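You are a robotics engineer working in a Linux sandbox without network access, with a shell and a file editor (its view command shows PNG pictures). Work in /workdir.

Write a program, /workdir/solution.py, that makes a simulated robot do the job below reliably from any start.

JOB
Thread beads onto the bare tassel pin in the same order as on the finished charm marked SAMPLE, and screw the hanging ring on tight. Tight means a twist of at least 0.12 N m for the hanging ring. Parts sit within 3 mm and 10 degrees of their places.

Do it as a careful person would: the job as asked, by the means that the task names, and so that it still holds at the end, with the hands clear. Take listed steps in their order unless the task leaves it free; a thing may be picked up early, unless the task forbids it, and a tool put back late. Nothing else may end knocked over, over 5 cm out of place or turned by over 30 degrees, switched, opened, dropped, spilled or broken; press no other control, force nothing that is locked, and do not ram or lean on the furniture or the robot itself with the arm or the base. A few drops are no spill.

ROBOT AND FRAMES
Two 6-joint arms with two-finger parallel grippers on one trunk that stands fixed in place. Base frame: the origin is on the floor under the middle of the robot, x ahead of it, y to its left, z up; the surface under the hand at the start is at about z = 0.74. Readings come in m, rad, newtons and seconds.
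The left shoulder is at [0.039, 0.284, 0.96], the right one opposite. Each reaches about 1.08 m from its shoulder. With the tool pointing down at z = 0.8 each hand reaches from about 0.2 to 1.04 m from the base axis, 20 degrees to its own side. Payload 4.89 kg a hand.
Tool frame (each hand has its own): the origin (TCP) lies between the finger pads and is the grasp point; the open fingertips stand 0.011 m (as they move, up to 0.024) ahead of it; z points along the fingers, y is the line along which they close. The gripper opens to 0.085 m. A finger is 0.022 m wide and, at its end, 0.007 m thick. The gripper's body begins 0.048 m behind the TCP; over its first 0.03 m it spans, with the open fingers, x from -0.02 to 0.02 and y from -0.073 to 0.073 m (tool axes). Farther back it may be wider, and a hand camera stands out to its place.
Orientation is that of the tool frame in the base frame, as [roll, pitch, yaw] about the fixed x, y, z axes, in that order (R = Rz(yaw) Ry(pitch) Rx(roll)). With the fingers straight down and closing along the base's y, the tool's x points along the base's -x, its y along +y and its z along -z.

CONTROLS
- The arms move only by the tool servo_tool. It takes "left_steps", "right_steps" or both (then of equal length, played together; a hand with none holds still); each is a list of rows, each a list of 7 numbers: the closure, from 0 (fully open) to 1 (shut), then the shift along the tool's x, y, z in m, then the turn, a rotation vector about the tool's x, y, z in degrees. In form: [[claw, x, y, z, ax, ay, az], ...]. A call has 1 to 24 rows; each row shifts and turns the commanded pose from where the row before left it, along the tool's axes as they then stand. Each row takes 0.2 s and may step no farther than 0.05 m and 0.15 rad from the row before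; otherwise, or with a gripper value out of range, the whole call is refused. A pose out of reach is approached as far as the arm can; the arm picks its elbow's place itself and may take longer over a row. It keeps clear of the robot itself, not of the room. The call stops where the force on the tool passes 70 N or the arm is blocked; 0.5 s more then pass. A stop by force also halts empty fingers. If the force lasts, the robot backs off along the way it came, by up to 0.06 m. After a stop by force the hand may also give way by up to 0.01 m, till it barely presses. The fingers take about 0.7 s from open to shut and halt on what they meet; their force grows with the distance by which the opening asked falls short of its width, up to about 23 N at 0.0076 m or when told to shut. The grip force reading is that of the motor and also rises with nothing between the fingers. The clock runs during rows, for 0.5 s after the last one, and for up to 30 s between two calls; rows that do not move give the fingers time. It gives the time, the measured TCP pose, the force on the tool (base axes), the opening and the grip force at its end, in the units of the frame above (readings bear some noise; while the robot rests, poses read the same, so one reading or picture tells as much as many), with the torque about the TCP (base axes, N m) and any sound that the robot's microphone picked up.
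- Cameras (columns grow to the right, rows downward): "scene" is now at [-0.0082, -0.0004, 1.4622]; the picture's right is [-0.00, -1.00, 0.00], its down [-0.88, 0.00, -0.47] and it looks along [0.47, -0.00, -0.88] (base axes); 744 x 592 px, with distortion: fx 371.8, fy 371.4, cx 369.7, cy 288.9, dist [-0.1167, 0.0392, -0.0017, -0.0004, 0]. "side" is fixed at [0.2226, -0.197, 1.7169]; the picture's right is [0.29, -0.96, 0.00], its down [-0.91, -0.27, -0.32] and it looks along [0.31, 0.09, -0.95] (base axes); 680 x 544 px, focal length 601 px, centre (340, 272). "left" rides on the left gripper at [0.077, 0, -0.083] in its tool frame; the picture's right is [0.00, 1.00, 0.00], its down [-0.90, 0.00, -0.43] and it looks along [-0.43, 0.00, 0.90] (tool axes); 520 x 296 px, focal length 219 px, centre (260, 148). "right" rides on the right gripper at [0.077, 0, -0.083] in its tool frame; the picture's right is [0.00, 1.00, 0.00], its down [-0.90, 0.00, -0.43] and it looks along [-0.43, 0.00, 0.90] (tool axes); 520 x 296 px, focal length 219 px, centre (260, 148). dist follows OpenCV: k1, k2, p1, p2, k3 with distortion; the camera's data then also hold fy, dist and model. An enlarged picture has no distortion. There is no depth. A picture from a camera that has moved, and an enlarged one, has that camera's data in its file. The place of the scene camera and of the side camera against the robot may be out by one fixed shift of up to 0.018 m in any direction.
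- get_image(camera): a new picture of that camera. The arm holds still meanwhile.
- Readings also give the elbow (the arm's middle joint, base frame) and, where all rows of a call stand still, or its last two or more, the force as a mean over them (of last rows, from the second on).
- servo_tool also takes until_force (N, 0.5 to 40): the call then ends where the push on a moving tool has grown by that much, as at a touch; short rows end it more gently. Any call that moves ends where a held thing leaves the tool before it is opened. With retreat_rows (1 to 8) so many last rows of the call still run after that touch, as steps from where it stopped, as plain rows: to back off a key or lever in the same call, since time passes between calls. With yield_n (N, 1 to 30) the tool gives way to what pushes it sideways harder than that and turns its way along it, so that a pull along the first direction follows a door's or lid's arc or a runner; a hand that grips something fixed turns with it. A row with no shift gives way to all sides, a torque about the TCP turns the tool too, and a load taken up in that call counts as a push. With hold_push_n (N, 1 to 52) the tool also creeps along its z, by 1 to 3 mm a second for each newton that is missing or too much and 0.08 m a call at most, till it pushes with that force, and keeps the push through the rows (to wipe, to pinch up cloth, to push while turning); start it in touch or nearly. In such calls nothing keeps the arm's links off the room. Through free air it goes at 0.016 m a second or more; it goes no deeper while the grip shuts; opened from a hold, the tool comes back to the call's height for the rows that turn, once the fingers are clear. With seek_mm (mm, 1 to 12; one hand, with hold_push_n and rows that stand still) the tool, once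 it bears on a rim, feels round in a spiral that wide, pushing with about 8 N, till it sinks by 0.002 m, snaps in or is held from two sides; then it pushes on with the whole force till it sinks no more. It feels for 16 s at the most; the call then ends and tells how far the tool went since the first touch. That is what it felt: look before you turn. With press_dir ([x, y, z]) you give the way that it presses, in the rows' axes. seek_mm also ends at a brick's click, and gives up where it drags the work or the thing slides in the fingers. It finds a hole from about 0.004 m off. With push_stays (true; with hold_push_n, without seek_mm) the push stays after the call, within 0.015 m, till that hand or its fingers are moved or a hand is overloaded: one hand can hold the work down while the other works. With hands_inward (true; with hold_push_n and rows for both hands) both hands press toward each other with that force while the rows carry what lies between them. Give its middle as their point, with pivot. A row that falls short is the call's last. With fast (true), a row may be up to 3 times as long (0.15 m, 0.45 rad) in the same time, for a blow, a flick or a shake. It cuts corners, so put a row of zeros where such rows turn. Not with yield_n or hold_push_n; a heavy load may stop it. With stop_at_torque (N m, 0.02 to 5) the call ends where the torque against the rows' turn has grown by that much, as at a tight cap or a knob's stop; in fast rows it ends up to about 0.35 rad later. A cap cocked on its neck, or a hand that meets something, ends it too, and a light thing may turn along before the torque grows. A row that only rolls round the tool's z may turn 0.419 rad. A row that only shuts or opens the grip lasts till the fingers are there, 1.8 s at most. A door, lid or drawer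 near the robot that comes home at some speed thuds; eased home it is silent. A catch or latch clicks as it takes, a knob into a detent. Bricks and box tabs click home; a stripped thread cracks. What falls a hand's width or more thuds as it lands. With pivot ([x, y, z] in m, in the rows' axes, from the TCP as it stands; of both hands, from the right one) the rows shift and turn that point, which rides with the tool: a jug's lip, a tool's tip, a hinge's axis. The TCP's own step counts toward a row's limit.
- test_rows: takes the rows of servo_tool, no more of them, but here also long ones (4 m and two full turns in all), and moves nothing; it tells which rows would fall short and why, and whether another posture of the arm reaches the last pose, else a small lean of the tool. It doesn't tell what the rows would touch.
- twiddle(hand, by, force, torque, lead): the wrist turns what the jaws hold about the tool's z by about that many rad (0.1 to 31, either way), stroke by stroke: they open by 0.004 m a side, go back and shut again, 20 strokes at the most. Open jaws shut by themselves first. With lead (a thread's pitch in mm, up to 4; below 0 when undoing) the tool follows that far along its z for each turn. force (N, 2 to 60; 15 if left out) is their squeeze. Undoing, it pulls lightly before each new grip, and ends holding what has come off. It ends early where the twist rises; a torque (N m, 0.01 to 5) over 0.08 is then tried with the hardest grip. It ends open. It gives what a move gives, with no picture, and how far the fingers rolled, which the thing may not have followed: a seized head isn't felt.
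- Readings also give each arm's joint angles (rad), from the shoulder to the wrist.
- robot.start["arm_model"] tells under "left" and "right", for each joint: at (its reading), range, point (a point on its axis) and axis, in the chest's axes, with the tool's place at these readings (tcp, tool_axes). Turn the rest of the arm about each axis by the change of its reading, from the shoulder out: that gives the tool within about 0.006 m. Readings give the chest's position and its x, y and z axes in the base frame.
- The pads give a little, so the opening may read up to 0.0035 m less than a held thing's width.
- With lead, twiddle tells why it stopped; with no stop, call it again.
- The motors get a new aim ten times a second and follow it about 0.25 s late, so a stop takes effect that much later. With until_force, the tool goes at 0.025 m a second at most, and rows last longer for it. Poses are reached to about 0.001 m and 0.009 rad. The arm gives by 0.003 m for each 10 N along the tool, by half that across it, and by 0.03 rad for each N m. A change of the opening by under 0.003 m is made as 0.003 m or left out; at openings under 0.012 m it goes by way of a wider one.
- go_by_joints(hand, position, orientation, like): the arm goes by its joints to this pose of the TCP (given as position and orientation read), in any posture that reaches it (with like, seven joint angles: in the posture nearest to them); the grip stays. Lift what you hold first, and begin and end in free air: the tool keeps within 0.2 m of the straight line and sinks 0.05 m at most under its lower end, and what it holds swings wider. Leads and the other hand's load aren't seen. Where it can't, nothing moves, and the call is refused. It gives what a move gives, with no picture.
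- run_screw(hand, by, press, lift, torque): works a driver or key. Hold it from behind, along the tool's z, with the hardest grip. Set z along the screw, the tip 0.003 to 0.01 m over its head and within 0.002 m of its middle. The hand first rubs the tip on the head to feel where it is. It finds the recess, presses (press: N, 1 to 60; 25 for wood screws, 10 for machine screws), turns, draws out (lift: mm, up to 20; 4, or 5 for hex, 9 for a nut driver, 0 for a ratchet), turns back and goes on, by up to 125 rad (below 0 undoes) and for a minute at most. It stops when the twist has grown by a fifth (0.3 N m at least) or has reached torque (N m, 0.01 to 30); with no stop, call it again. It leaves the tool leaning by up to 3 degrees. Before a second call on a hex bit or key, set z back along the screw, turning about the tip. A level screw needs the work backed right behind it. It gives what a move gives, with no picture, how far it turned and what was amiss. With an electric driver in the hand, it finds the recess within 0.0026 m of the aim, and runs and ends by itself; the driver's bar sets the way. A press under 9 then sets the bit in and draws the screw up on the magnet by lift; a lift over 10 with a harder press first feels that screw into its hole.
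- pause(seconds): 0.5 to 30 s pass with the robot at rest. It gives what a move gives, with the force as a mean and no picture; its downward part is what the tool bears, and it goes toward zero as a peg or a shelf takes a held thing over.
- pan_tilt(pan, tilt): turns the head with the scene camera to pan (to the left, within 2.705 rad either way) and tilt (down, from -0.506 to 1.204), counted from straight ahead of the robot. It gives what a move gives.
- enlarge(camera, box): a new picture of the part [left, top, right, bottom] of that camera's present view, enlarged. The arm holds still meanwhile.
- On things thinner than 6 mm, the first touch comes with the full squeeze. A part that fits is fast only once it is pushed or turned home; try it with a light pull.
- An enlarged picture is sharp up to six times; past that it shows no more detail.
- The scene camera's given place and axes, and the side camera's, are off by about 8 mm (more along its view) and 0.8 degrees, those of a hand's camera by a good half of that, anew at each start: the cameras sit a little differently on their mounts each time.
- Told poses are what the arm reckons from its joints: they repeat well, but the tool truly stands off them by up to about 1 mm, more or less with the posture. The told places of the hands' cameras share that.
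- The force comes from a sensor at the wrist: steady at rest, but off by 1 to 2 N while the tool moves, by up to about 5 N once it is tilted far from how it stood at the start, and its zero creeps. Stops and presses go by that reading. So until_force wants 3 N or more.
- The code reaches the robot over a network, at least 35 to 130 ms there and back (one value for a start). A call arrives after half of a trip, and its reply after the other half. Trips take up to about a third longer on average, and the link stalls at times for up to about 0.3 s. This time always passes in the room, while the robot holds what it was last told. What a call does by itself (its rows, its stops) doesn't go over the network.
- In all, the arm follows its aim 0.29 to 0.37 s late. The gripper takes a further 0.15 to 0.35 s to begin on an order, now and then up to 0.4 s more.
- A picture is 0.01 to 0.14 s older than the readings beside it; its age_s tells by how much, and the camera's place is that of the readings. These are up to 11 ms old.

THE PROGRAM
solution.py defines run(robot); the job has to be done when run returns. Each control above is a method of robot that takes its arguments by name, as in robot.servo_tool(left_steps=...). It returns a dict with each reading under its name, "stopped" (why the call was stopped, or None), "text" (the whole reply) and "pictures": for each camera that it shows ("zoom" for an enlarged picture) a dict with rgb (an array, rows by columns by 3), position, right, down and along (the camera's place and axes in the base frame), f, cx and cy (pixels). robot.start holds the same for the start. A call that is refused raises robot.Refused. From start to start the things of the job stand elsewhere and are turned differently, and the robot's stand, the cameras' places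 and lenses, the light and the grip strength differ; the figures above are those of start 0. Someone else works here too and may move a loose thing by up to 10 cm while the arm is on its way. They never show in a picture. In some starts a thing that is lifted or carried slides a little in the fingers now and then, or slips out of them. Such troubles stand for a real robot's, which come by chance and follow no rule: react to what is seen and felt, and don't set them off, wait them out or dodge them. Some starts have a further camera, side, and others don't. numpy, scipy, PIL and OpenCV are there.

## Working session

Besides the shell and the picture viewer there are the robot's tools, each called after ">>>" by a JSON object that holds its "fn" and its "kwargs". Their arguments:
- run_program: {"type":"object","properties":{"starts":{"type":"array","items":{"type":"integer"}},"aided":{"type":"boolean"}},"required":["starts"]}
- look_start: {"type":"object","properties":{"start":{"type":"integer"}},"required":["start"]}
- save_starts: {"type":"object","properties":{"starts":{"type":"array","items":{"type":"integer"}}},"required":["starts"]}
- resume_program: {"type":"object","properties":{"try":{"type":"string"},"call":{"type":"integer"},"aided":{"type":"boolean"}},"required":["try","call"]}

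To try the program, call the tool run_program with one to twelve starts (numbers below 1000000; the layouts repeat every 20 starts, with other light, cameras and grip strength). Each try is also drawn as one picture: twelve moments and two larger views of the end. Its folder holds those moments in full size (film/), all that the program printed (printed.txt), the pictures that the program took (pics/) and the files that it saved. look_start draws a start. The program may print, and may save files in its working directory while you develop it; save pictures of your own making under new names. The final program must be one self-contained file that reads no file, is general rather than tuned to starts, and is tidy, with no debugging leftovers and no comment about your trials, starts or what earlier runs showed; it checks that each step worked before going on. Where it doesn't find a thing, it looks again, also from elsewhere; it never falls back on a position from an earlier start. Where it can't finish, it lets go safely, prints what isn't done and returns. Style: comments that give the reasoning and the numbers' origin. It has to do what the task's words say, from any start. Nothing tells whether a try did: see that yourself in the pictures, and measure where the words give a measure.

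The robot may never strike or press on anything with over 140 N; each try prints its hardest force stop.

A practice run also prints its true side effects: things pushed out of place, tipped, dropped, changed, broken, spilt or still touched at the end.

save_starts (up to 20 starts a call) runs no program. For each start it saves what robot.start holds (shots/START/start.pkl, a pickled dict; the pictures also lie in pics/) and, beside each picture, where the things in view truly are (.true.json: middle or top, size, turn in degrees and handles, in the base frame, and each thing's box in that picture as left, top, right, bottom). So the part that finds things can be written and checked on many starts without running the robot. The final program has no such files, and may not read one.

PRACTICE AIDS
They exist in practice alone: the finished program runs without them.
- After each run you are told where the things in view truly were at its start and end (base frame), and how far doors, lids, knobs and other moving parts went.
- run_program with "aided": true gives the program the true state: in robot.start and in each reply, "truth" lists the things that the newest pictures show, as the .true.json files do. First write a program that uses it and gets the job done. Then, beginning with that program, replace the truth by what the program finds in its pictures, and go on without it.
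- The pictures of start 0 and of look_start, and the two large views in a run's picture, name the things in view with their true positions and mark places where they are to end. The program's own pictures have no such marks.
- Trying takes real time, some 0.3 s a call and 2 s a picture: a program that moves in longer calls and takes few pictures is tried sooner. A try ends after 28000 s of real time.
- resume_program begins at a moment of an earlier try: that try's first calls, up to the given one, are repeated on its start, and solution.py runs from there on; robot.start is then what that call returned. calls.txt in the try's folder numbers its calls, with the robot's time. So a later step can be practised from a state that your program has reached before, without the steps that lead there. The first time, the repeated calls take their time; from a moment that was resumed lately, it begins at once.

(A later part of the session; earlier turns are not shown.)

```bash
cd /workdir; cat dev/parts/40_desk* dev/parts/45_find*
```

```text
# ---------------------------------------------------------------- the workplace

# A stand's boxes in mm, from its middle on the desk with x toward the back wall: base, top
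# plate and the tassel's red head. These are fitted to close pictures.
STAND = np.array([[(-31.5, -44.5, 0), (31.5, 44.5, 12)], [(-19, -40, 88), (19, 40, 105)],
                  [(-11, -11, 105), (11, 11, 111.5)]]) * MM
TABS = np.array([(-12, -67, 0), (12, 67, 1.5)]) * MM    # the brass strip that screws it down
POSTS = np.array([(-10, -36, 0), (10, 36, 88)]) * MM    # two posts with the tassel between
LABEL = np.array([(-56, -42, 0), (-31, 42, 28)]) * MM   # the card SAMPLE
BOARD = np.array([(-95, -95, 0), (95, 95, 6)]) * MM     # the grey bead board
FOOT, TIP = 0.1115, 0.237                               # where the bare pin begins and ends

# The room round the pin's stand, in m and in its frame, measured in the scene pictures:
# back wall, right wall, window sill, window frame, the stationery, and the poster.
ROOM = np.array([[(0.26, -2, -1), (1, 2, 2)], [(-2, -1, -1), (1, -0.52, 2)],
                 [(0.205, 0.05, 0.14), (1, 2, 0.2)], [(0.225, 0.07, 0.2), (1, 2, 2)],
                 [(-0.24, 0.335, 0), (1, 2, 0.05)], [(0.1, 0.48, 0), (1, 2, 0.32)]])
FREE = np.array([(-0.24, -0.52), (0.26, 0.335)])        # the desk's free top, where things lie

DESK_TOP = Block(DESK * Z, np.eye(3), (-3, -3, -1), (3, 3, 0))
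# The robot's own platform and the pole of its head.
TRUNK = [Block(np.zeros(3), np.eye(3), (-0.14, -0.57, 0), (0.17, 0.57, 0.80), 0.01),
         Block.rod(np.array([-0.04, 0, 0.8]), np.array([-0.04, 0, 1.5]), 0.09)]


def stand_blocks(t, R):
    return [Block(t, R, low, high, 1 * MM) for low, high in (*STAND, POSTS)]


# ---------------------------------------------------------------- finding things in pictures

# How far a fit may move what stands flat on the desk: shifts in m, turns in rad.
LEVEL = (0.01, 0.01, 1e-5, 1e-5, 1e-5, 0.1)
# Log ratios red/green and blue/green, as measured in pictures.
TASSEL, GREY = (0.8, -0.15), (0.0, 0.0)


def hunt(views, probes, places, yaws, count):
    """The count most likely poses of a fixture, by colour alone. Each probe is a shade, a
    point of the fixture, and +1 if the shade belongs there or -1 if it doesn't."""
    turns = turn(yaws[:, None] * Z)
    score = np.zeros((len(yaws), len(places)))
    for view in views:
        colour = tint(cv2.blur(view.rgb, (3, 3)))[..., :2]
        likeness = {shade: cv2.blur(np.exp(-np.square(length(colour - np.float32(shade)) / 0.25)), (5, 5))
                    for shade, _, _ in probes}
        shown = view.inside(view.project(places), -40)
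        for shade, point, sign in probes if shown.any() else ():
            uv = view.project(places[shown] + (turns @ point)[:, None])
            score[:, shown] += sign * pick(likeness[shade], uv) * view.inside(uv)
    poses = []
    for _ in range(count):
        yaw, place = np.unravel_index(score.argmax(), score.shape)
        poses.append((places[place], turns[yaw]))
        score[:, length(places - places[place]) < 0.03] = -np.inf
    return poses


def settle(view, outline, t, R, within, yaw=9):
    """Fit what stands flat on the desk, from a guess so many m and degrees off."""
    shifts = lattice(2.5 * length(t - view.eye) / view.f, within * X, within * Y)
    turns = turn(np.outer(np.arange(-yaw, yaw + 1, 3) * DEG, Z)) @ R
    guesses = [(search([view], outline, t, S, shifts), S) for S in turns]
    t, R = max(guesses, key=lambda pose: match([view], outline, *pose))
    return fit([view], outline, t, R, LEVEL, (3, 2, 2, 1.5))


def pad_outline(_eye):
    """The open finger pads in the tool frame: the light strip along the side that faces the
    camera, and the rim of the gripping face. Sizes in mm, fitted to close pictures."""
    edges = [[(x, y, -7), (x, y, -36)] for x, y in ((11, 0.3), (11, 1.9), (11, 7), (-11, 0.3))]
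    edges += [[(11, 2.7, z), (11, 6.2, z)] for z in (-2.6, -37)] * 4    # short, so they count more
    edges += [[(-6, 0.3, 0.7), (6, 0.3, 0.7)], [(-9, 0.3, -37), (9, 0.3, -37)]]
    edges = np.array(edges) * MM + (0, OPEN / 2, fingertip(OPEN))
    return segments(np.r_[edges, edges * (1, -1, 1)], 1 * MM)


def stand_outline(eye):
    """The edges of a stand and its two tabs that its own boxes don't hide."""
    edges = [edge for low, high in STAND for edge in box_edges(low, high, eye)]
    (_, _, _), (x, y, z) = TABS
    for side in (-1, 1):
        corners = np.array([(x, STAND[0, 1, 1], z), (x, y, z), (-x, y, z), (-x, STAND[0, 1, 1], z)]) * (1, side, 1)
        edges += list(zip(corners, corners[1:]))
    points, tangents = segments(edges, 4 * MM)
    probes = points[:, None] + unit(eye - points)[:, None] * np.arange(0.003, 0.16, 0.006)[:, None]
    hidden = nearest([Block(np.zeros(3), np.eye(3), low, high) for low, high in STAND], probes).min(1) == 0
    return points[~hidden], tangents[~hidden]


def board_outline(_eye):
    corners = BOARD[1] * [(1, 1, 1), (1, -1, 1), (-1, -1, 1), (-1, 1, 1), (1, 1, 1)]
    return segments(list(zip(corners, corners[1:])), 8 * MM)


# A stand shows the red tassel along its middle, and no red round that.
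STAND_PROBES = [(TASSEL, height * Z + shift, -0.25 if shift.any() else 1)
                for height in (0.03, 0.045, 0.06, 0.075, FOOT) for shift in 0.022 * np.array([0 * X, X, -X, Y, -Y])]
# The board is grey just inside each edge and not outside.
BOARD_PROBES = [(GREY, turn(side * DEG * Z) @ (BOARD[1, 0] - 0.008 * sign, along, 0), sign)
                for side in range(0, 360, 90) for along in (-0.07, 0.07) for sign in (-1, 1)]


def spots(view):
    """Places on the desk where something bead-sized differs from its surroundings, the clearest
    first. Asking that it differ in ten of twelve directions rules out the wood's grain and the
    board's edges and corners. The faintest bead, the black disc in glare, differs by 0.09."""
    cell = 2 * MM
    x, y = np.meshgrid(np.arange(0.1, 1.25, cell), np.arange(-0.9, 0.9, cell))
    places = np.dstack([x, y, np.full_like(x, DESK + 0.01)])
    shown = view.inside(view.project(places), 0)
    left, top, wide, high = cv2.boundingRect(shown.astype(np.uint8))
    if min(wide, high) < 10:
        return []
    places, shown = (array[top:top + high, left:left + wide] for array in (places, shown))
    colour = cv2.medianBlur(pick(tint(cv2.blur(view.rgb, (2, 2))), view.project(places)), 5)
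    cells = np.dstack(np.meshgrid(range(wide), range(high)))
    around = 0.023 / cell * heading(np.arange(12) * 30 * DEG)[:, :2]
    contrast = np.sort([length(colour - pick(colour, cells + step)) for step in around], 0)[2]
    contrast = cv2.GaussianBlur(cv2.erode(contrast * shown, np.ones((3, 3))), (0, 0), 2)
    peak = (contrast > 0.07) & (contrast == cv2.dilate(contrast, np.ones((13, 13))))
    return places[peak][np.argsort(-contrast[peak])]


def thing_tint(view, thing):
    """A thing's tint. Glare bleaches flat faces, so its lightness is that of its darker parts."""
    rim = silhouette(thing.kind.cloud, (view.eye - thing.t) @ thing.R, 32)[0] @ thing.R.T
    points = thing.t + np.multiply.outer((0.4, 0.6, 0.8, 0.9), rim).reshape(-1, 3)
    pixels = tint(pick(view.rgb, view.project(points)))
    return np.r_[np.median(pixels[:, :2], 0), np.percentile(pixels[:, 2], 20) - ground_light(view)]


def ground_light(view):
    return np.median(tint(view.rgb[::4, ::4])[..., 2])


def resting_turns(kind):
    """The ways in which a thing may rest: upright, leaning on the board's edge, or lying."""
    if kind is RING:
        lying = turn(90 * DEG * Y) @ turn(90 * DEG * Z)    # with its loop level
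        return [turn(yaw * DEG * Z) for yaw in range(0, 180, 15)] + [
            turn(yaw * DEG * Z) @ lying for yaw in range(0, 360, 15)]
    return [np.eye(3)] + [turn(yaw * DEG * Z) @ turn(tilt * DEG * Y)
                          for tilt, yaws in ((20, range(0, 360, 45)), (90, range(0, 180, 15))) for yaw in yaws]


def locate(view, kind, place, floor, within=8 * MM):
    """The best pose for a thing of this kind near a place on the desk, and its match."""
    def evidence(pose):
        """Clear edges count for a pose and missing ones against it. A mean would favour poses
        that show little but their silhouette."""
        agreement = view.agreement(*view.trace(kind.outline, *pose[:2])[1:])
        return (agreement - 0.4).sum() + 3 * (pose[1][2, 2] > 0.99)     # most things stand upright

    shifts = lattice(2.5 * length(place - view.eye) / view.f, within * X, within * Y)
    guesses, fits = [], []
    for R in resting_turns(kind):
        leaning = 0.5 < R[2, 2] < 0.99
        height = (DESK if leaning else floor) - (kind.cloud @ R.T)[:, 2].min()
        guesses.append((search([view], kind.outline, view.at_height(view.project(place), height), R, shifts), R))
    for t, R in sorted(guesses, key=evidence)[-4:]:
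        tilt = 1e-3 if R[2, 2] > 0.99 else 0.1
        fits.append(fit([view], kind.outline, t, R, (0.003, 0.003, 0.001, tilt, tilt, 0.2), (3, 2, 1.5, 1.5)))
    t, R, score = max(fits, key=evidence)
    return Thing(kind, t, R), score


def identify(view, place, floor, kinds=(*KINDS, RING)):
    """The thing near a place in a close picture, by shape and colour together, or None.
    True fits are worth 0.5 to 0.95; fits to the wood's grain stay under 0.35."""
    patch = tint(pick(view.rgb, view.project(place + lattice(2 * MM, 0.01 * X, 0.01 * Y))))
    best, most = None, 0.42
    for kind in kinds:
        patch[:, 2] = kind.colour[2]
        if np.percentile(kind.unlike(patch), 10) < 1.5:     # enough of its hue to be worth a fit
            thing, score = locate(view, kind, place, floor)
            miss = kind.unlike(thing_tint(view, thing))
            if miss < 2 and score - 0.2 * miss > most:
                best, most = thing, score - 0.2 * miss
    return best


def find_held(view, held, gap):
    """Where a thing sits between the pads, and its match; all in the tool frame. The pads
    centre it, but it may have slid along them and turned about the line of closing."""
    def outline(eye):
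        points, tangents = held.kind.outline(eye)
        keep = np.abs(points @ held.R[1]) < gap / 2 - 0.8 * MM     # the pads hide its sides
        return points[keep], tangents[keep]

    shifts = lattice(0.5 * MM, 8 * MM * X, 8 * MM * Z)
    guesses = [(search([view], outline, held.t * (1, 0, 1), R, shifts), R)
               for R in turn(np.outer((0, -10, 10, -20, 20, -35, 35), DEG * Y)) @ held.R]
    t, R = max(guesses, key=lambda pose: match([view], outline, *pose))
    t, R, score = fit([view], outline, t, R, (0.002, 0.0005, 0.002, 0.05, 0.15, 0.05))
    return Thing(held.kind, t, R), score


def rod_outline(low, high, eye):
    """Both sides of the 3 mm pin, between two heights counted from its tip."""
    side = 1.5 * MM * unit(np.cross(Z, eye))
    return segments([(sign * side + low * Z, sign * side + high * Z) for sign in (-1, 1)], 0.6 * MM)


def pin_outline(bare, eye):
    """The top of the pin: so much bare rod, which ends in a cone 3 mm long."""
    cone = np.vstack([circle(0.6 * MM, 0, 16)[0], circle(1.5 * MM, -3 * MM, 16)[0]])
    points, tangents = silhouette(cone, eye, 24)
    keep = points[:, :2] @ unit(eye[:2]) < 0.3 * MM     # the near side lies against the rod
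    return join((points[keep], tangents[keep]), rod_outline(-min(bare, 0.012), -3 * MM, eye))


def find_tip(view, guess, bare, within):
    """The pin's tip near a guess, and its match. Its height is known, its lean is not. Brass on
    wood makes a faint cone, so it also counts that the rod's sides go no farther."""
    outline, upright = partial(pin_outline, bare), np.eye(3)
    shifts = lattice(1.5 * length(guess - view.eye) / view.f, within * X, within * Y)
    beyond = matches([view], partial(rod_outline, 0, 0.007), guess, upright, shifts)
    worth = matches([view], outline, guess, upright, shifts) - 0.7 * np.maximum(beyond, 0)
    t = guess + shifts[np.argmax(worth - 0.25 * (length(shifts) / within) ** 2)]
    t, _, score = fit([view], outline, t, upright, (0.0005, 0.0005, 1e-5, 0.02, 0.02, 1e-5), (2, 1.5, 1.5))
    return t, score


def flank_outline(kind, eye):
    """The lower part of a bead's silhouette, which the bead above it leaves free."""
    points, tangents = silhouette(kind.cloud, eye, 64)
    keep = points[:, 2] < 0.3 * kind.height
    return points[keep], tangents[keep]


def read_stack(view, foot):
    """The beads on a pin from the bottom up, in a picture from the side. Each is the kind whose
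    flanks and colour fit best on top of those before it. The ring or the bare pin ends it."""
    stack, light = [], ground_light(view)
    facing = np.arctan2(*(view.eye - foot)[1::-1])
    shifts = lattice(0.4 * MM, 2 * MM * heading(facing + np.pi / 2), 2 * MM * Z)
    front = heading(facing + np.arange(-50, 51, 10) * DEG)
    while foot[2] < DESK + TIP - 0.012:    # the last 8 mm are for the ring
        options = []
        for kind in KINDS:
            outline = partial(flank_outline, kind)
            t = search([view], outline, foot + kind.height / 2 * Z, np.eye(3), shifts)
            skin = t + 0.48 * kind.width * front + np.outer((-0.2, 0, 0.2), kind.height * Z)[:, None]
            colour = np.median(tint(pick(view.rgb, view.project(skin))), (0, 1)) - light * Z
            options.append((match([view], outline, t, np.eye(3)) - 0.2 * kind.unlike(colour), kind, t))
        worth, kind, t = max(options, key=lambda option: option[0])
        if worth < 0.25:
            break
        stack.append(kind)
        # The height is reckoned from the beads' sizes, so that errors don't add up.
        foot = np.r_[t[:2], foot[2] + kind.height]
    return stack
```

```bash
cd /workdir; cat dev/parts/50_scene* dev/parts/60_grips*
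```

```text
# ---------------------------------------------------------------- looking round

class Scene:
    """What is known of the workplace, and the looks and free moves that find it out."""

    PARK = np.array([0, -0.45, 1.35, 0.2, 0, 0])    # a posture high up and drawn back, facing the desk

    def __init__(self, robot):
        self.arms = [Arm(robot, name) for name in ("left", "right")]
        self.ground = [DESK_TOP]    # what things lie on, which the fingertips may come close to
        self.walls = list(TRUNK)
        self.stands = []
        self.charms = []            # what stands on them: the sample, then the pin with its beads
        self.things = []            # loose beads and the ring
        self.pin = self.sample = self.board = None      # poses
        self.cells = self.unseen = None                 # places on the free desk; which are to search

    def obstacles(self, but=None):
        """Everything that stands on the ground."""
        loose = [block for thing in self.things if thing is not but for block in thing.blocks()]
        return self.walls + self.stands + self.charms + loose

    def floor(self, place):
        """The height of the ground at a place."""
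        on_board = self.board and (np.abs((place - self.board[0]) @ self.board[1])[:2] < BOARD[1, :2]).all()
        return DESK + (BOARD[1, 2] if on_board else 0)

    def other(self, arm):
        return self.arms[arm is self.arms[0]]

    def move(self, arm, pose):
        """Take an arm to a pose through free air. Tells whether there was a way."""
        path = arm.route(self.ground + self.obstacles() + self.other(arm).blocks(), pose)
        if path is None or not arm.able(path):
            return False
        arm.follow(path)
        return True

    def parked(self, arm):
        return length(arm.p - arm.skeleton(self.PARK)[0]) < 0.01

    def park(self, arm, change=0):
        if np.any(change) or not self.parked(arm):
            if not self.move(arm, arm.skeleton(self.PARK + change)[:2]):
                raise Trouble(f"the {arm.name} arm has no clear way back")

    def go(self, arm, pose):
        """The same as move, after the other arm has made room."""
        self.park(self.other(arm))
        return self.move(arm, pose)

    def look(self, target, distance, toward):
        """Bring a hand's camera to see a point, and give that arm; None if neither can."""
        blocks = self.ground + self.obstacles()
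        options = [option for arm in self.arms for option in arm.vantages(blocks, target, distance, toward)]
        options.sort(key=lambda option: option[0] + 0.5 * self.parked(option[1]))
        clear = (option for option in options if in_sight(self.stands + self.charms, option[3], target))
        return next((arm for _, arm, pose, _ in islice(clear, 12) if self.go(arm, pose)), None)

    def explore(self):
        """Calibrate the cameras and find the stands from high up, where nothing is in the way.
        What fails is tried again with the arms swung and the hands tipped."""
        views, stands = [], []
        for swung, tipped in ((0, 0), (0, 0.4), (0.4, 0.3), (-0.4, 0.3), (0, -0.3)):
            for arm in self.arms:
                self.park(arm, np.array([swung, 0, 0, tipped, 0, 0]))
            for arm in self.arms:
                if arm.mount is not CAMERA or arm.calibrate():
                    halves = CAMERA[0] + GAZE + np.outer((-0.58, 0.58), Y)
                    views += [arm.view(arm.p + arm.R @ half, 2) for half in halves]
            if len(stands) < 2:
                self.add_stands(views, stands)
            if len(stands) == 2 and all(arm.mount is not CAMERA for arm in self.arms):
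                self.set_stands(*(pose for _, pose in sorted(stands, key=lambda stand: stand[0])))
                return views
        raise Trouble("the stands were not found, or a camera could not be calibrated")

    def add_stands(self, views, stands):
        """Follow up red tassels by close-ups, till there are two stands: (card's lightness, pose)."""
        x, y = grid(np.arange(0.25, 1.15, 0.004), np.arange(-0.8, 0.8, 0.004))
        for t, R in hunt(views, STAND_PROBES, np.c_[x, y, np.full_like(x, DESK)], np.zeros(1), 8):
            for arm in self.arms:
                if len(stands) == 2 or any(length(t - pose[0]) < 0.08 for _, pose in stands):
                    break
                view = arm.view(t + 0.06 * Z, 6)
                place, S, score = settle(view, stand_outline, t, R, 0.02, 90)
                if score > 0.42:    # stands match 0.4 to 0.7, other things under 0.35
                    S = S if dot(S[:, 0], place) > 0 else S @ turn(np.pi * Z)
                    card = place + (LABEL.mean(0) * (1, 1, 0.7) + lattice(2 * MM, 0.008 * X, 0.035 * Y)) @ S.T
                    light = np.percentile(tint(pick(view.rgb, view.project(card)))[:, 2], 80)
                    stands.append((light - ground_light(view), (place, S)))

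    def set_stands(self, pin, sample):
        """Note the stands, and with them the room. The sample's is the one with the white card."""
        self.pin, self.sample = pin, sample
        self.walls = TRUNK + [Block(*pin, low, high, 5 * MM) for low, high in ROOM]
        self.stands = stand_blocks(*pin) + stand_blocks(*sample) + [Block(*sample, *LABEL)]
        self.charms = [Block.rod(sample[0] + FOOT * Z, sample[0] + 0.255 * Z, 0.014),
                       Block.rod(pin[0] + FOOT * Z, pin[0] + TIP * Z, 2 * MM)]
        self.ground = [DESK_TOP] + [Block(*pose, *TABS, 1 * MM) for pose in (pin, sample)]
        x, y = grid(*(np.arange(low + 0.012, high, 0.01) for low, high in FREE.T))
        cells = pin[0] + np.c_[x, y, np.full_like(x, 0.01)] @ pin[1].T
        self.cells = cells[self.open_ground(cells)]
        self.unseen = np.ones(len(self.cells), bool)

    def open_ground(self, places):
        """Whether a loose thing could lie at these places."""
        flat = ((places - self.pin[0]) @ self.pin[1])[..., :2]
        inside = ((flat > FREE[0] + 0.01) & (flat < FREE[1])).all(-1)
        return inside & (nearest(self.stands + self.ground[1:3], places - 0.008 * Z) > 0.004)

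    def fronts(self, stand):
        """Look at what is on a stand, from the front and then from either side: the arm each time."""
        for side in (0, -0.7, 0.7, -1.5, 1.5):
            arm = self.look(stand[0] + stand[1] @ (-0.03, 0, 0.18), 0.3, stand[1] @ (-1, side, 0.7))
            if arm:
                yield arm

    def refit(self, arm, stand):
        """A stand's pose as an arm sees it from close by, or None."""
        t, R, score = settle(arm.view(stand[0] + 0.06 * Z, 2.5), stand_outline, *stand, 0.01)
        return (t, R) if score > 0.35 else None

    def find_board(self, views):
        """Find the bead board, since what lies on it stands higher and its edge is in the way."""
        while True:
            t, R = hunt(views, BOARD_PROBES, self.cells[::2] - 0.01 * Z, np.arange(0, 90, 6) * DEG, 1)[0]
            arm = self.look(t, 0.42, Z)
            if arm:
                t, R, score = settle(arm.view(t, 1.8), board_outline, t, R, 0.02)
                if score > 0.55:
                    self.board = t, R
                    self.ground.append(Block(t, R, *BOARD + [(-MM, -MM, 0), (MM, MM, 0)]))
                    self.forget()
                    self.scan(arm, t, 1.8)
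                    return
            if not self.unseen.any():
                return
            views = views + self.search(Z)

    def scan(self, arm, target, zoom):
        """Bring the list of loose things up to date from a picture, with a close-up of each change."""
        view = arm.view(target, zoom)

        def shows(places):
            """Seen from more than 45 degrees aside, a bead no longer makes a compact spot."""
            return (view.inside(view.project(places), 12) & (unit(view.eye - places)[..., 2] > 0.7)
                    & in_sight(self.stands + self.charms, view.eye, places) & arm.sees((places - arm.p) @ arm.R))

        places = [place for place in spots(view) if self.open_ground(place) and shows(place)]
        for thing in list(self.things):
            if shows(thing.t) and all(length(place - thing.t) > 0.012 for place in places):
                self.things.remove(thing)
                places.append(thing.t)
        for place in places:
            if all(length((place - thing.t)[:2]) > 0.016 for thing in self.things):
                self.add(identify(arm.close_up(place), place, self.floor(place)))
        self.unseen &= ~shows(self.cells)
        return view

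    def add(self, thing):
        """Note a thing, in place of any that was thought to be there."""
        if thing:
            self.things = [old for old in self.things if length((old.t - thing.t)[:2]) > 0.012] + [thing]

    def forget(self):
        self.things, self.unseen[:] = [], True

    def search(self, toward, near=None):
        """Scan the part of the desk with the most unseen ground, the more so near a place."""
        cells = self.cells[self.unseen]
        some = cells[::1 + len(cells) // 300]
        gain = (length(some[:, None] - cells) < 0.14).sum(1) * 1.0
        if near is not None:
            gain /= 1 + (length(some - near) / 0.15) ** 2
        target = some[gain.argmax()]
        self.unseen &= length(self.cells - target) > 0.03
        arm = self.look(target, 0.42, toward)
        return [self.scan(arm, target, 2)] if arm else []

    def find(self, kind, near=None):
        """The things of a kind. If none is known, the desk is searched from above, and then
        all over again from other sides."""
        for x, y in ((0, 0), (-0.5, 0), (0, -0.5), (0, 0.5)):
            while self.unseen.any() and not any(thing.kind is kind for thing in self.things):
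                self.search(self.pin[1] @ (x, y, 1), near)
            found = [thing for thing in self.things if thing.kind is kind]
            if found:
                return found
            self.forget()
        raise Hopeless(f"no {kind.name} was found on the desk")


# ---------------------------------------------------------------- choosing a grip

SPREAD = 12 * MM    # the fingers open this much wider than the thing
APPROACH = 0.045    # they stop this far before it for a last look
TOUCH = 4           # N that count as a touch; the moving sensor is off by up to 2 N


def grips(thing, ground):
    """Ways to take a thing: poses, and how far its middle lies inside the pads' edges.

    The fingers close level and square to its axis; the ring is taken by its cap with the loop
    edge-on. The tool may lean about the line of closing. It goes as deep as the ground lets
    it, which for a leaning tool and a flat bead leaves just the pads' lower corner."""
    width, axis = thing.kind.width, thing.R[:, 2]
    upright_ring = thing.kind is RING and axis[2] > 0.99
    across = thing.R[:, 1] if upright_ring else np.cross(Z, axis) if abs(axis[2]) < 0.99 else X
    yaw, pitch = grid(np.arctan2(across[1], across[0]) + np.arange(0, 360, 15) * DEG, np.arange(-60, 61, 10) * DEG)
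    y = heading(yaw)
    z = turn(pitch[:, None] * y) @ -Z
    R = np.stack([np.cross(y, z), y, z], -1)[np.abs(y @ across) > 0.95 if upright_ring else np.abs(y @ axis) < 0.1]

    aside, depth = grid(np.array([0, -3, 3, -6, 6, -8, 8]) * MM, np.array([8, 6, 4.9, 4.2, 3.4, 3, 2.5, 2]) * MM)
    p = thing.t - np.c_[aside, 0 * aside, fingertip(width) - depth] @ R.swapaxes(1, 2)
    out = width / 2 + np.array([0, SPREAD / 2, SPREAD / 2 + 7.5 * MM])
    tips = np.stack(grid(np.linspace(-0.011, 0.011, 9), np.r_[out, -out], [fingertip(width)]), -1)
    clear = nearest(ground, p[:, :, None] + (tips @ R.swapaxes(1, 2))[:, None]).min(2) > 0.9 * MM
    hold = clear * (np.minimum(depth, 0.011 - np.abs(aside)) - 0.01 * np.abs(aside))
    best, some = hold.argmax(1), clear.any(1)
    return p[np.arange(len(p)), best][some], R[some], hold.max(1)[some]


def in_hand(thing, p, R):
    """A thing in the frame of a tool pose. A bead may go on either way up, so the end that
    faces the camera is called its top."""
    t, S = (thing.t - p) @ R, R.T @ thing.R
    if thing.kind is not RING and dot(S[:, 2], CAMERA[0] - t) < 0:
        S = S @ turn(np.pi * X)
    return Thing(thing.kind, t, S)


def all_round(R):
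    """An orientation turned about the vertical, clockwise in steps of 15 degrees."""
    return turn(np.outer(np.arange(0, 360, 15) * DEG, -Z)) @ R


def uprights(held):
    """The tool orientations that hold a thing upright."""
    return all_round(turn(np.pi * Y) @ swing(held.R[:, 2], -Z))


def backed(pose, distance=APPROACH):
    """A tool pose drawn back along its fingers."""
    p, R = pose
    return p - distance * R[..., 2], R


def awkwardness(arm, scene, thing, p, R, hold):
    """A cost for each grip, infinite where it can't be done. Each term is about 1 where it
    starts to matter: little room, a lean, a slight hold, a long way, and a camera that would see
    the thing edge-on and so misjudge where it is over the pin."""
    width, obstacles = thing.kind.width, scene.obstacles(but=thing)
    room = np.min([arm.room(obstacles, *backed((p, R), distance), width + SPREAD)
                   for distance in np.linspace(0, APPROACH, 5)], 0)
    able = (room > 2 * MM) & (arm.room(scene.ground, p, R, width) > 0.5 * MM)
    lean = np.arccos(np.clip(-R[:, 2, 2], -1, 1))
    sight = np.arccos(np.abs(unit(p + R @ CAMERA[0] - thing.t) @ thing.R[:, 2]))
    cost = (np.maximum(0.012 - room, 0) / 0.004 + lean / (20 * DEG) + np.maximum(0.004 - hold, 0) / 0.002
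            + np.maximum(sight - 55 * DEG, 0) / (10 * DEG) + 0.4 * arm.travel(p, R) + 0.4 * scene.parked(arm))
    return np.where(able, cost, np.inf)
```

```bash
cd /workdir; cat dev/parts/70_job*
```

```text
# ---------------------------------------------------------------- the job

HOVER = 0.028       # a bead this far over the tip doesn't hide it from the camera
PITCH = 1 * MM      # of the pin's thread
TIGHT = 0.2         # N m aimed at: well over the 0.12 asked for, and the sensor's noise is 0.01


class Job:
    def __init__(self, robot):
        self.scene = Scene(robot)
        self.order = None       # the sample's beads from the bottom up
        self.count = 0          # how many of them are on the pin
        self.ring_tight = False
        self.tip = None         # the pin's tip; the pin is loose in its socket, so it wanders
        self.lost = None        # where something last went missing
        self.failed = []        # grips that did not work

    # ------------------------------------------------------------ the whole

    def do(self):
        scene = self.scene
        views = scene.explore()
        self.study_pin()
        self.study_sample()
        scene.find_board(views)
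        while self.count < len(self.order):
            self.persist(self.thread_bead)
            if self.count == len(self.order):
                self.recount()
        self.persist(self.fit_ring)

    def persist(self, step):
        """Try a step till it works, putting things in order after each mishap."""
        for tries_left in reversed(range(8)):
            try:
                return step()
            except Trouble as trouble:
                if isinstance(trouble, Hopeless) or not tries_left:
                    raise
                print(f"Trying again: {trouble}.")
                self.let_go()

    def let_go(self):
        """Put down whatever is held."""
        for arm in self.scene.arms:
            if arm.held:
                self.set_down(arm)

    def undone(self):
        if self.order is None:
            return ["reading the sample", "threading the beads", "screwing on the ring"]
        beads = [f"threading the {kind.name} bead" for kind in self.order[self.count:]]
        return beads + ["screwing the ring tight"] * (not self.ring_tight)

    # ------------------------------------------------------------ the stands

    def study_pin(self):
        scene = self.scene
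        for arm in scene.fronts(scene.pin):
            pose = scene.refit(arm, scene.pin)
            if pose:
                self.tip, score = find_tip(arm.close_up(pose[0] + TIP * Z), pose[0] + TIP * Z, TIP - FOOT, 0.006)
                if score > 0.5:
                    return scene.set_stands(pose, scene.sample)
        raise Trouble("the bare pin was not found on its stand")

    def readings(self, stand):
        """The beads on a stand, as read from one side after another, with its pose as seen."""
        for arm in self.scene.fronts(stand):
            pose = self.scene.refit(arm, stand)
            if pose:
                yield read_stack(arm.view(pose[0] + 0.18 * Z, 2.5), pose[0] + FOOT * Z), pose

    def study_sample(self):
        """Read the order. It is believed when two sides agree and the beads fill the pin."""
        earlier = []
        for stack, pose in self.readings(self.scene.sample):
            if stack in earlier and FOOT + sum(kind.height for kind in stack) > TIP - 0.012:
                self.order = stack
                print("The sample, from the bottom:", ", ".join(kind.name for kind in stack))
                return self.scene.set_stands(self.scene.pin, pose)
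            earlier.append(stack)
        raise Trouble("the sample could not be read")

    def recount(self):
        """Read the pin from the side. A reading that differs from the count needs a second one."""
        earlier = [self.order[:self.count]]
        for stack, _ in self.readings(self.scene.pin):
            if stack in earlier and stack == self.order[:len(stack)]:
                return self.set_count(len(stack))
            earlier.append(stack)
        raise Hopeless("the beads on the pin do not match the sample")

    @property
    def top(self):
        """The height on which the next bead comes to rest."""
        return DESK + FOOT + sum(kind.height for kind in self.order[:self.count])

    def set_count(self, count):
        """Note how many beads are on the pin, and shape that obstacle to suit."""
        self.count, foot = count, np.r_[self.tip[:2], DESK + FOOT]
        charm = [Block.rod(foot, self.tip, 2 * MM)]
        for kind in self.order[:count]:
            charm.append(Block(foot, np.eye(3), (-kind.width / 2, -kind.width / 2, 0),
                               (kind.width / 2, kind.width / 2, kind.height)))
            foot = foot + kind.height * Z
        self.scene.charms[1:] = charm

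    # ------------------------------------------------------------ picking up and putting down

    def pin_turns(self, arm, held):
        """The orientations in which an arm can put a held thing on the pin, the best first.
        For the ring the tool has to point down and be free to turn by 225 degrees."""
        R, scene = uprights(held), self.scene
        p = self.tip + held.kind.height / 2 * Z - R @ held.t
        blocks = scene.walls + scene.stands + scene.charms[:1]
        room = np.min([arm.room(blocks, p + rise * Z, R, held.kind.width + SPREAD) for rise in (-0.01, HOVER)], 0)
        if held.kind is RING:
            room = np.min([np.roll(room, -steps) for steps in range(16)], 0) * (R[:, 2, 2] < -np.cos(15 * DEG))
        cost = arm.travel(p, R) + np.maximum(0.04 - room, 0) / 0.01
        return [R[i] for i in np.argsort(cost) if room[i] > 0.01]

    def plans(self, things, arms):
        """Ways to pick up one of some things, the best first: (thing, arm, grip). Grips that
        don't lead to the pin come last; they serve to move the thing to a better place."""
        options, detours = [], []
        for thing in things:
            p, R, hold = grips(thing, self.scene.ground)
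            for arm in arms if len(p) else ():
                cost = awkwardness(arm, self.scene, thing, p, R, hold)
                for q, S in self.failed:
                    cost += 2 * ((length(p - q) < 0.01) & (angle(S.T @ R) < 25 * DEG))
                options += [(cost[i], thing, arm, (p[i], R[i])) for i in np.flatnonzero(np.isfinite(cost))]
        for _, thing, arm, grip in sorted(options, key=lambda option: option[0]):
            if self.pin_turns(arm, in_hand(thing, *grip)):
                yield thing, arm, grip
            else:
                detours.append((thing, arm, grip))
        yield from detours

    def reach_for(self, kind):
        """Bring an open hand just before a thing of a kind, and settle the grip by a close look.
        The thing may have been moved meanwhile, and so may its neighbours."""
        scene = self.scene
        plans = self.plans(scene.find(kind, self.lost), scene.arms)
        for _ in range(3):
            for thing, arm, grip in islice(plans, 12):
                if abs(arm.gap - kind.width - SPREAD) > 0.002:
                    arm.fingers(kind.width + SPREAD)
                if scene.go(arm, backed(grip)):
                    break
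            else:
                scene.forget()
                raise Trouble(f"the {kind.name} can't be reached")
            scene.scan(arm, thing.t, 1)
            seen = identify(arm.close_up(thing.t), thing.t, scene.floor(thing.t))
            scene.things = [other for other in scene.things if length(other.t - thing.t) > 0.012]
            scene.add(seen)
            if not seen or seen.kind is not kind:
                self.lost, scene.unseen[:] = thing.t, True
                raise Trouble(f"the {kind.name} is no longer where it was")
            for _, _, (p, R) in islice(self.plans([seen], [arm]), 1):
                if length(p - grip[0]) < 0.01 and angle(R.T @ grip[1]) < 20 * DEG:
                    return seen, arm, (p, R)
            plans = self.plans([seen], scene.arms)
        raise Trouble(f"no steady grip was found for the {kind.name}")

    def pick_up(self, kind):
        """Lift a thing of a kind, and give the arm that holds it."""
        thing, arm, grip = self.reach_for(kind)
        self.failed.append(grip)    # till it has proved itself
        arm.straight(*backed(grip))
        if not arm.straight(*backed(grip, 0.008), step=0.005, until_force=TOUCH):
            arm.straight(*grip, step=0.002, until_force=TOUCH)
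        there = length(arm.p - grip[0]) < 0.0025
        if there:
            arm.fingers(0)
        # The pads give, so the gap reads up to 3.5 mm less than the width.
        if not there or not -0.004 < arm.gap - kind.width < 0.002:
            arm.fingers(kind.width + SPREAD)
            arm.straight(*backed(grip), step=0.01)
            raise Trouble(f"the fingers {'missed' if there else 'touched something before'} the {kind.name}")
        self.scene.things.remove(thing)
        arm.held, arm.attitude = in_hand(thing, *arm.pose), arm.R
        with self.carrying(arm):
            arm.straight(*backed(grip), step=0.008)
            self.inspect(arm)
        self.failed.pop()
        return arm

    @contextmanager
    def carrying(self, arm):
        """Note where a thing went missing, if it does. Over the pin it may have fallen onto it."""
        try:
            yield
        except Slipped:
            arm.held, self.lost, self.scene.unseen[:] = None, arm.p * (1, 1, 0) + DESK * Z, True
            arm.fingers(SPREAD)
            arm.straight(arm.p + max(min(self.tip[2] + 0.05 - arm.p[2], 0.12), 0) * Z * self.over_pin(arm))
            if self.over_pin(arm):
                self.recount()
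            raise

    def over_pin(self, arm):
        return length((arm.p - self.tip)[:2]) < 0.03

    def inspect(self, arm):
        """See where the held thing sits in the fingers."""
        kind = arm.held.kind
        if arm.gap < 0.5 * kind.width:
            raise Slipped(f"the {kind.name} is no longer in the fingers")
        view = arm.view(arm.p + arm.R @ arm.held.balls()[0].mean(0), 2 if kind is RING else 3)
        held, score = find_held(view.within(*arm.pose), arm.held, arm.gap)
        if score < 0.4:
            raise Trouble(f"the {kind.name} can't be made out in the fingers")
        arm.held = held

    def set_down(self, arm):
        """Put the held thing on free desk before the pin: upright, or else as it was found."""
        scene, held = self.scene, arm.held
        free = nearest(scene.obstacles() + scene.ground[1:], scene.cells)
        cost = length(scene.cells - scene.pin[0] + 0.12 * scene.pin[1][:, 0]) + 10 * np.maximum(0.05 - free, 0)
        with self.carrying(arm):
            for R in (uprights(held), all_round(arm.attitude)):
                height = 2 * MM - (held.kind.cloud @ (R[0] @ held.R)[2]).min()
                for place in scene.cells[np.argsort(cost)[:200:8]]:
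                    p = np.r_[place[:2], DESK + height] - R @ held.t
                    able = ((arm.room(scene.obstacles(), p, R, held.kind.width + SPREAD) > 0.01)
                            & (arm.room(scene.ground, p, R) > 0))
                    best = np.argmin(np.where(able, arm.travel(p, R), np.inf))
                    if able[best] and scene.go(arm, (p[best] + APPROACH * Z, R[best])):
                        arm.straight(p[best] + 0.005 * Z, step=0.01)
                        arm.straight(p[best] - 0.004 * Z, step=0.001, until_force=TOUCH)
                        scene.add(Thing(held.kind, arm.p + arm.R @ held.t, arm.R @ held.R))
                        arm.held = None
                        arm.fingers(held.kind.width + SPREAD)
                        return arm.straight(p[best] + APPROACH * Z, step=0.01)
        raise Hopeless(f"there is no place to put down the {held.kind.name}")

    # ------------------------------------------------------------ threading

    def sight_pin(self, arm):
        """Carry the held thing over the pin, or as far beside it as it takes to see the tip at a
        slant. The same camera then measures both, so that its own errors cancel."""
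        shifts = lattice(0.01, 0.08 * X, 0.08 * Y)
        shifts = shifts[np.argsort(length(shifts))]
        for R in self.pin_turns(arm, arm.held)[:16:3]:
            p = self.tip + (HOVER + arm.held.kind.height / 2) * Z + shifts - R @ arm.held.t
            good = arm.sees((self.tip - p) @ R) & (unit(p + R @ CAMERA[0] - self.tip)[:, 2] < np.cos(20 * DEG))
            if good.any() and self.scene.go(arm, (p[good.argmax()], R)):
                tip, score = find_tip(arm.view(self.tip, 5), self.tip, self.tip[2] - self.top, 0.006)
                if score > 0.4:
                    self.tip = tip
                    return self.set_count(self.count)
        raise Trouble(f"the {arm.held.kind.name} can't be brought to the pin as it is held")

    def line_up(self, arm):
        """Hold the thing upright 8 mm over the tip. It may slide in the fingers at any time, so
        the last word goes to a picture taken there."""
        for _ in range(5):
            R = swing(arm.R @ arm.held.R[:, 2], Z) @ arm.R
            middle = self.tip + (0.008 + arm.held.kind.height / 2) * Z
            arm.straight(middle - R @ arm.held.t, R, step=0.01)
            self.inspect(arm)
            if length((arm.p + arm.R @ arm.held.t - middle)[:2]) < 0.7 * MM and (arm.R @ arm.held.R)[2, 2] > 0.998:
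                return
        raise Trouble(f"the {arm.held.kind.name} would not line up with the pin")

    def entered(self, arm):
        """How far the held thing's underside is below the tip."""
        return self.tip[2] - (arm.p + arm.R @ arm.held.t)[2] + arm.held.kind.height / 2

    def put_on(self, arm, depth, enough):
        """Lower the held thing over the tip by up to a depth. If it meets the tip before it has
        gone on far enough, lift it and measure afresh."""
        for _ in range(3):
            self.sight_pin(arm)
            self.line_up(arm)
            arm.straight(arm.p - (depth - self.entered(arm)) * Z, step=0.0015, until_force=TOUCH)
            if self.entered(arm) > enough:
                return
            arm.straight(arm.p + (HOVER + self.entered(arm)) * Z, step=0.01)
        raise Trouble(f"the {arm.held.kind.name} would not go over the tip")

    def thread_bead(self):
        """Put on the next bead, and lead it down as far as the hand can go before letting it slide."""
        scene, kind = self.scene, self.order[self.count]
        arm = self.pick_up(kind)
        with self.carrying(arm):
            self.put_on(arm, 0.008, 0.005)
            down = arm.p - np.outer(np.arange(0, self.tip[2] - self.top - self.entered(arm) - MM, MM), Z)
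            turns = np.broadcast_to(arm.R, (len(down), 3, 3))
            room = np.min([arm.room(scene.obstacles(), down, turns, gap) for gap in (kind.width, kind.width + SPREAD)], 0)
            clear = np.r_[room[1:] > 1.5 * MM, False].argmin()
            if clear:
                arm.straight(down[clear], step=0.005, until_force=TOUCH)
        above = arm.p + (HOVER + self.entered(arm)) * Z
        arm.held = None
        arm.fingers(kind.width + SPREAD)
        arm.straight(above, step=0.015)

        place = np.r_[self.tip[:2], self.top + kind.height / 2]
        seen = identify(arm.close_up(place), place, self.top, [kind])
        if seen and length(seen.t - place) < 0.004:
            return self.set_count(self.count + 1)
        before = self.count
        self.set_count(before + 1)
        self.recount()
        if self.count <= before:
            self.lost, scene.unseen[:] = scene.pin[0], True
            raise Trouble(f"the {kind.name} did not stay on the pin")

    # ------------------------------------------------------------ the ring

    def fit_ring(self):
        arm = self.pick_up(RING)
        with self.carrying(arm):
            # The ring comes to rest on the thread 3.4 mm below the tip.
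            self.put_on(arm, 0.006, 0.0017)
            self.screw(arm)

    def screw(self, arm):
        """Turn the ring home by half turns, which leave its loop edge-on to the pads. The first is
        made by the cap, the others by the flat of the loop, as the cap slips at 0.12 N m."""
        axis, offset, start = arm.p + arm.R @ arm.held.t, arm.held.t, arm.R
        zero, turned = arm.torque[2], 0

        def roll():
            """The hand's turn since the start, from -45 to 315 degrees."""
            x = arm.R @ start.T @ X
            return (np.pi / 4 - np.arctan2(x[1], x[0])) % (2 * np.pi) - np.pi / 4

        def twist(goal, sink=0.0, **options):
            share = np.linspace(0, 1, 60)[:, None]
            R = turn((roll() + share * (goal - roll())) * -Z) @ start
            p = axis - R @ offset
            p[:, 2] = arm.p[2] - share[:, 0] * sink
            return arm.follow((p, R), spin=0.135, **options)

        for stroke in range(14):
            begun = roll()
            # The hand follows the thread, and at first pushes with about 3 N so that it takes.
            if twist(np.pi, PITCH / 2 + (stroke == 0) * MM, stop_at_torque=0.06):
                while roll() < np.pi + 35 * DEG and not self.ring_tight:
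                    twist(roll() + 3 * DEG)
                    self.ring_tight = arm.torque[2] - zero > TIGHT
            turned += roll() - begun
            arm.held = None
            arm.fingers(2 * (RING.LOOP + RING.WIRE) + SPREAD)
            if self.ring_tight:
                break
            if stroke == 0:
                arm.straight(arm.p + 0.017 * Z, step=0.01)    # the fingertips from the cap to the loop
            twist(roll() - np.pi)
            zero = arm.torque[2]
            arm.fingers(0)
        arm.fingers(2 * (RING.LOOP + RING.WIRE) + SPREAD)
        arm.straight(arm.p + 0.05 * Z, step=0.01)
        self.scene.charms.append(Block.rod(self.tip, self.tip + 0.02 * Z, 0.012))
        print(f"The ring was turned {turned / 2 / np.pi:.1f} times.")
        if not self.ring_tight:
            raise Hopeless("the ring does not get tight")


def run(robot):
    job = Job(robot)
    try:
        job.do()
    except (Trouble, robot.Refused) as trouble:
        print(f"Stopped: {trouble}.")
    for step in (job.let_go, *(partial(job.scene.park, arm) for arm in job.scene.arms)):
        try:
            step()
        except (Trouble, robot.Refused) as trouble:
            print(f"While clearing the hands: {trouble}.")
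    print("Not done: " + "; ".join(job.undone()) + "." if job.undone() else "Done.")
```

```bash
cd /workdir; cat dev/trace.py dev/ov.py dev/build.py
```

```text
# ================================================================ DEV TRACE
import pickle, time
np.set_printoptions(precision=1, suppress=True, linewidth=200)
LOG = []; STATE = {}
def _mm(v): return np.round(np.asarray(v) * 1000, 1).tolist()
def _true(kind, near):
    T = [t for t in STATE.get('truth') or [] if t['name'].startswith(kind)]
    return min(T, key=lambda t: length(np.array(t['centre']) - near)) if T else None
def _err(thing, t=None, R=None):
    t = thing.t if t is None else t; R = thing.R if R is None else R
    T = _true(thing.kind.name, t)
    s = f"tilt {np.degrees(np.arccos(min(1, abs(R[2, 2])))):.0f}"
    if not T: return s
    c = t + R[:, 2] * (0.0112 if thing.kind is RING else 0)
    return s + f"/{T.get('tilt')} err {_mm(c - T['centre'])}"
def say(*a):
    LOG.append(dict(tag='say', text=' '.join(map(str, a)), n=STATE['n']))
    open('trace.txt', 'a').write(f"[{STATE['n']} t={STATE.get('time', 0):.0f}] " + ' '.join(map(str, a)) + '\n')
class Spy:
    def __init__(self, robot): self._r = robot; self.start = robot.start; self.Refused = robot.Refused
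    def __getattr__(self, name):
        def call(**kw):
            r = getattr(self._r, name)(**kw); STATE['n'] += 1
            if r.get('truth'): STATE['truth'] = r['truth']
            if 'time_s' in r: STATE['time'] = r['time_s']
            if r.get('stopped'): say('STOP', r['stopped'][:110])
            for l in r['text'].splitlines():
                if 'sound' in l.lower() or 'heard' in l.lower(): say('SOUND', l[:120])
            return r
        return call
def wrap(owner, name, after):
    f = getattr(owner, name) if not isinstance(owner, dict) else owner[name]
    def g(*a, **k):
        try: r = f(*a, **k)
        except Trouble as e:
            if not getattr(e, 'said', 0): say('TROUBLE in', name, repr(e)); e.said = 1
            raise
        after(r, *a, **k); return r
    owner.__setitem__(name, g) if isinstance(owner, dict) else setattr(owner, name, g)
def _view(v, arm, point, zoom):
    LOG.append(dict(tag='view', n=STATE['n'], rgb=cv2.imencode('.png', v.rgb)[1].ravel(), f=v.f, cx=v.centre[0] + .5, cy=v.centre[1] + .5, eye=v.eye, axes=v.axes,
                    hand=arm.name, p=arm.p, R=arm.R, gap=arm.gap, point=point, truth=STATE.get('truth')))
def _drawn(tag, kind, t, R, score, **kw): LOG.append(dict(tag=tag, n=STATE['n'], kind=kind, t=t, R=R, score=score, **kw))
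wrap(Arm, 'view', _view)
wrap(Arm, 'calibrate', lambda r, a: say('calibrate', a.name, r, _mm(a.mount[0] - CAMERA[0])))
wrap(Arm, 'able', lambda r, a, p: r or say('UNABLE', a.name, a.posture(p[0][-1], p[1][-1]).round(2).tolist()))
wrap(Arm, 'route', lambda r, a, b, g: r or say('NO ROUTE', a.name, _mm(a.p), _mm(g[0])))
G = globals()
wrap(G, 'identify', lambda r, v, p, fl, k=None: (say('identify', r and r.kind.name, _mm(p), r and _err(r)), r and _drawn('thing', r.kind.name, r.t, r.R, 0)))
wrap(G, 'settle', lambda r, v, o, *a: say('settle', o.__name__, _mm(r[0]), round(r[2], 2)))
wrap(G, 'find_tip', lambda r, v, g, b, w: (say('tip', _mm(r[0]), 'moved', _mm(r[0] - g)[:2], round(r[1], 2), (_true('tassel pin', g) or {}).get('tilt')), _drawn('tip', None, r[0], np.eye(3), r[1], bare=b)))
wrap(G, 'find_held', lambda r, v, h, g: (say('held', h.kind.name, _mm(r[0].t), 'moved', _mm(r[0].t - h.t), 'turned', Rotation.from_matrix(r[0].R @ h.R.T).as_rotvec(degrees=True), round(r[1], 2)), _drawn('held', h.kind.name, r[0].t, r[0].R, r[1], t0=h.t, R0=h.R)))
wrap(G, 'read_stack', lambda r, v, f: say('stack', [k.name[:5] for k in r]))
wrap(Job, 'inspect', lambda r, j, a: STATE.get('truth') and say('   inspect', _err(a.held, a.p + a.R @ a.held.t, a.R @ a.held.R)))
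wrap(Job, 'reach_for', lambda r, j, k: say('== grip', k.name, r[1].name, 'lean', round(np.degrees(np.arcsin(r[2][1][2, 0]))), _mm(in_hand(r[0], *r[2]).t), r[1].posture(*r[2]).round(1).tolist()))
wrap(Job, 'put_on', lambda r, j, a, *k: say('put_on entered', _mm(j.entered(a)), 'F', a.force))
wrap(Job, 'set_down', lambda r, j, a: say('set down', _mm(a.p)))
wrap(Arm, 'fingers', lambda r, a, o: say('fingers', _mm(o), _mm(a.gap), 'z', _mm(a.p[2]), 'F', a.force, 'Tz', round(a.torque[2], 2)))
for _n in ('thread_bead', 'pick_up', 'screw', 'line_up', 'sight_pin'): wrap(Job, _n, lambda *a: None)
wrap(Arm, 'follow', lambda r, a, p, **k: k.get('spin') == 0.135 and say('   twist', r, 'z', _mm(a.p[2]), 'F', a.force, 'Tz', round(a.torque[2], 2), (_true('hanging', a.p) or {}).get('foot_top_z')))
_run = run
def run(robot):
    STATE.update(n=0, truth=robot.start.get('truth')); LOG.clear(); t0 = time.time()
    try: _run(Spy(robot))
    finally:
        pickle.dump(LOG, open('log.pkl', 'wb')); print('calls', STATE['n'], 'pics', sum(q['tag'] == 'view' for q in LOG), 'real', round(time.time() - t0), 'sim', round(STATE.get('time', 0)))
"""ov.py RUN ncols width [first last | tag]: pictures of a traced run with the fitted outlines"""
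import sys; sys.path.insert(0,'/workdir/dev')
from rec import *; from common import tile
import glob
BY={k.name:k for k in KINDS+[RING]}
def items(run):
    L=undump(run+'/log.pkl'); out=[]
    for q in L:
        if q['tag']=='view': out.append([q,[]])
        elif q['tag'] in('thing','held','tip') and out: out[-1][1].append(q)
    return out
def vw(q): return View(q,q['eye'],q['axes'])
def render(q,fits,w):
    v=vw(q); im=cv2.resize(v.rgb[:,:,::-1],None,fx=2,fy=2,interpolation=cv2.INTER_CUBIC)
    for f in fits:
        if f['tag']=='thing': draw(v,BY[f['kind']].outline,f['t'],f['R'],2,im)
        if f['tag']=='held': draw(v.within(q['p'],q['R']),BY[f['kind']].outline,f['t'],f['R'],2,im)
        if f['tag']=='tip': draw(v,partial(pin_outline,min(f['bare'],.02)),f['t'],f['R'],2,im)
    im=cv2.resize(im,(w,w*296//520),interpolation=cv2.INTER_AREA)
    cv2.putText(im,f"{q['n']} {q['hand'][0]} "+' '.join(f"{f['tag']} {f['score']:.2f}" for f in fits),(3,12),0,.45,(0,255,0)); return im
if __name__=='__main__':
    n,w=int(sys.argv[2]),int(sys.argv[3]); sel=sys.argv[4:]; ims=[]
    for run in sorted(glob.glob('/workdir/runs/'+sys.argv[1])):
        for q,fits in items(run):
            if not sel or (sel[0].isdigit() and int(sel[0])<=q['n']<=int(sel[-1])) or any(f['tag'] in sel or f['kind'] in sel for f in fits): ims.append(render(q,fits,w))
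    cv2.imwrite('/workdir/dev/v.png',tile(ims,n))
"""no arg: core.py only; 'trace': solution.py with the dev trace; 'final': clean solution.py"""
import glob,sys
src=''.join(open(f).read() for f in sorted(glob.glob('/workdir/dev/parts/*.py')))
open('/workdir/dev/core.py','w').write(src)
if sys.argv[1:]==['final']: open('/workdir/solution.py','w').write(src)
if sys.argv[1:]==['trace']: open('/workdir/solution.py','w').write(src+open('/workdir/dev/trace.py').read())
```

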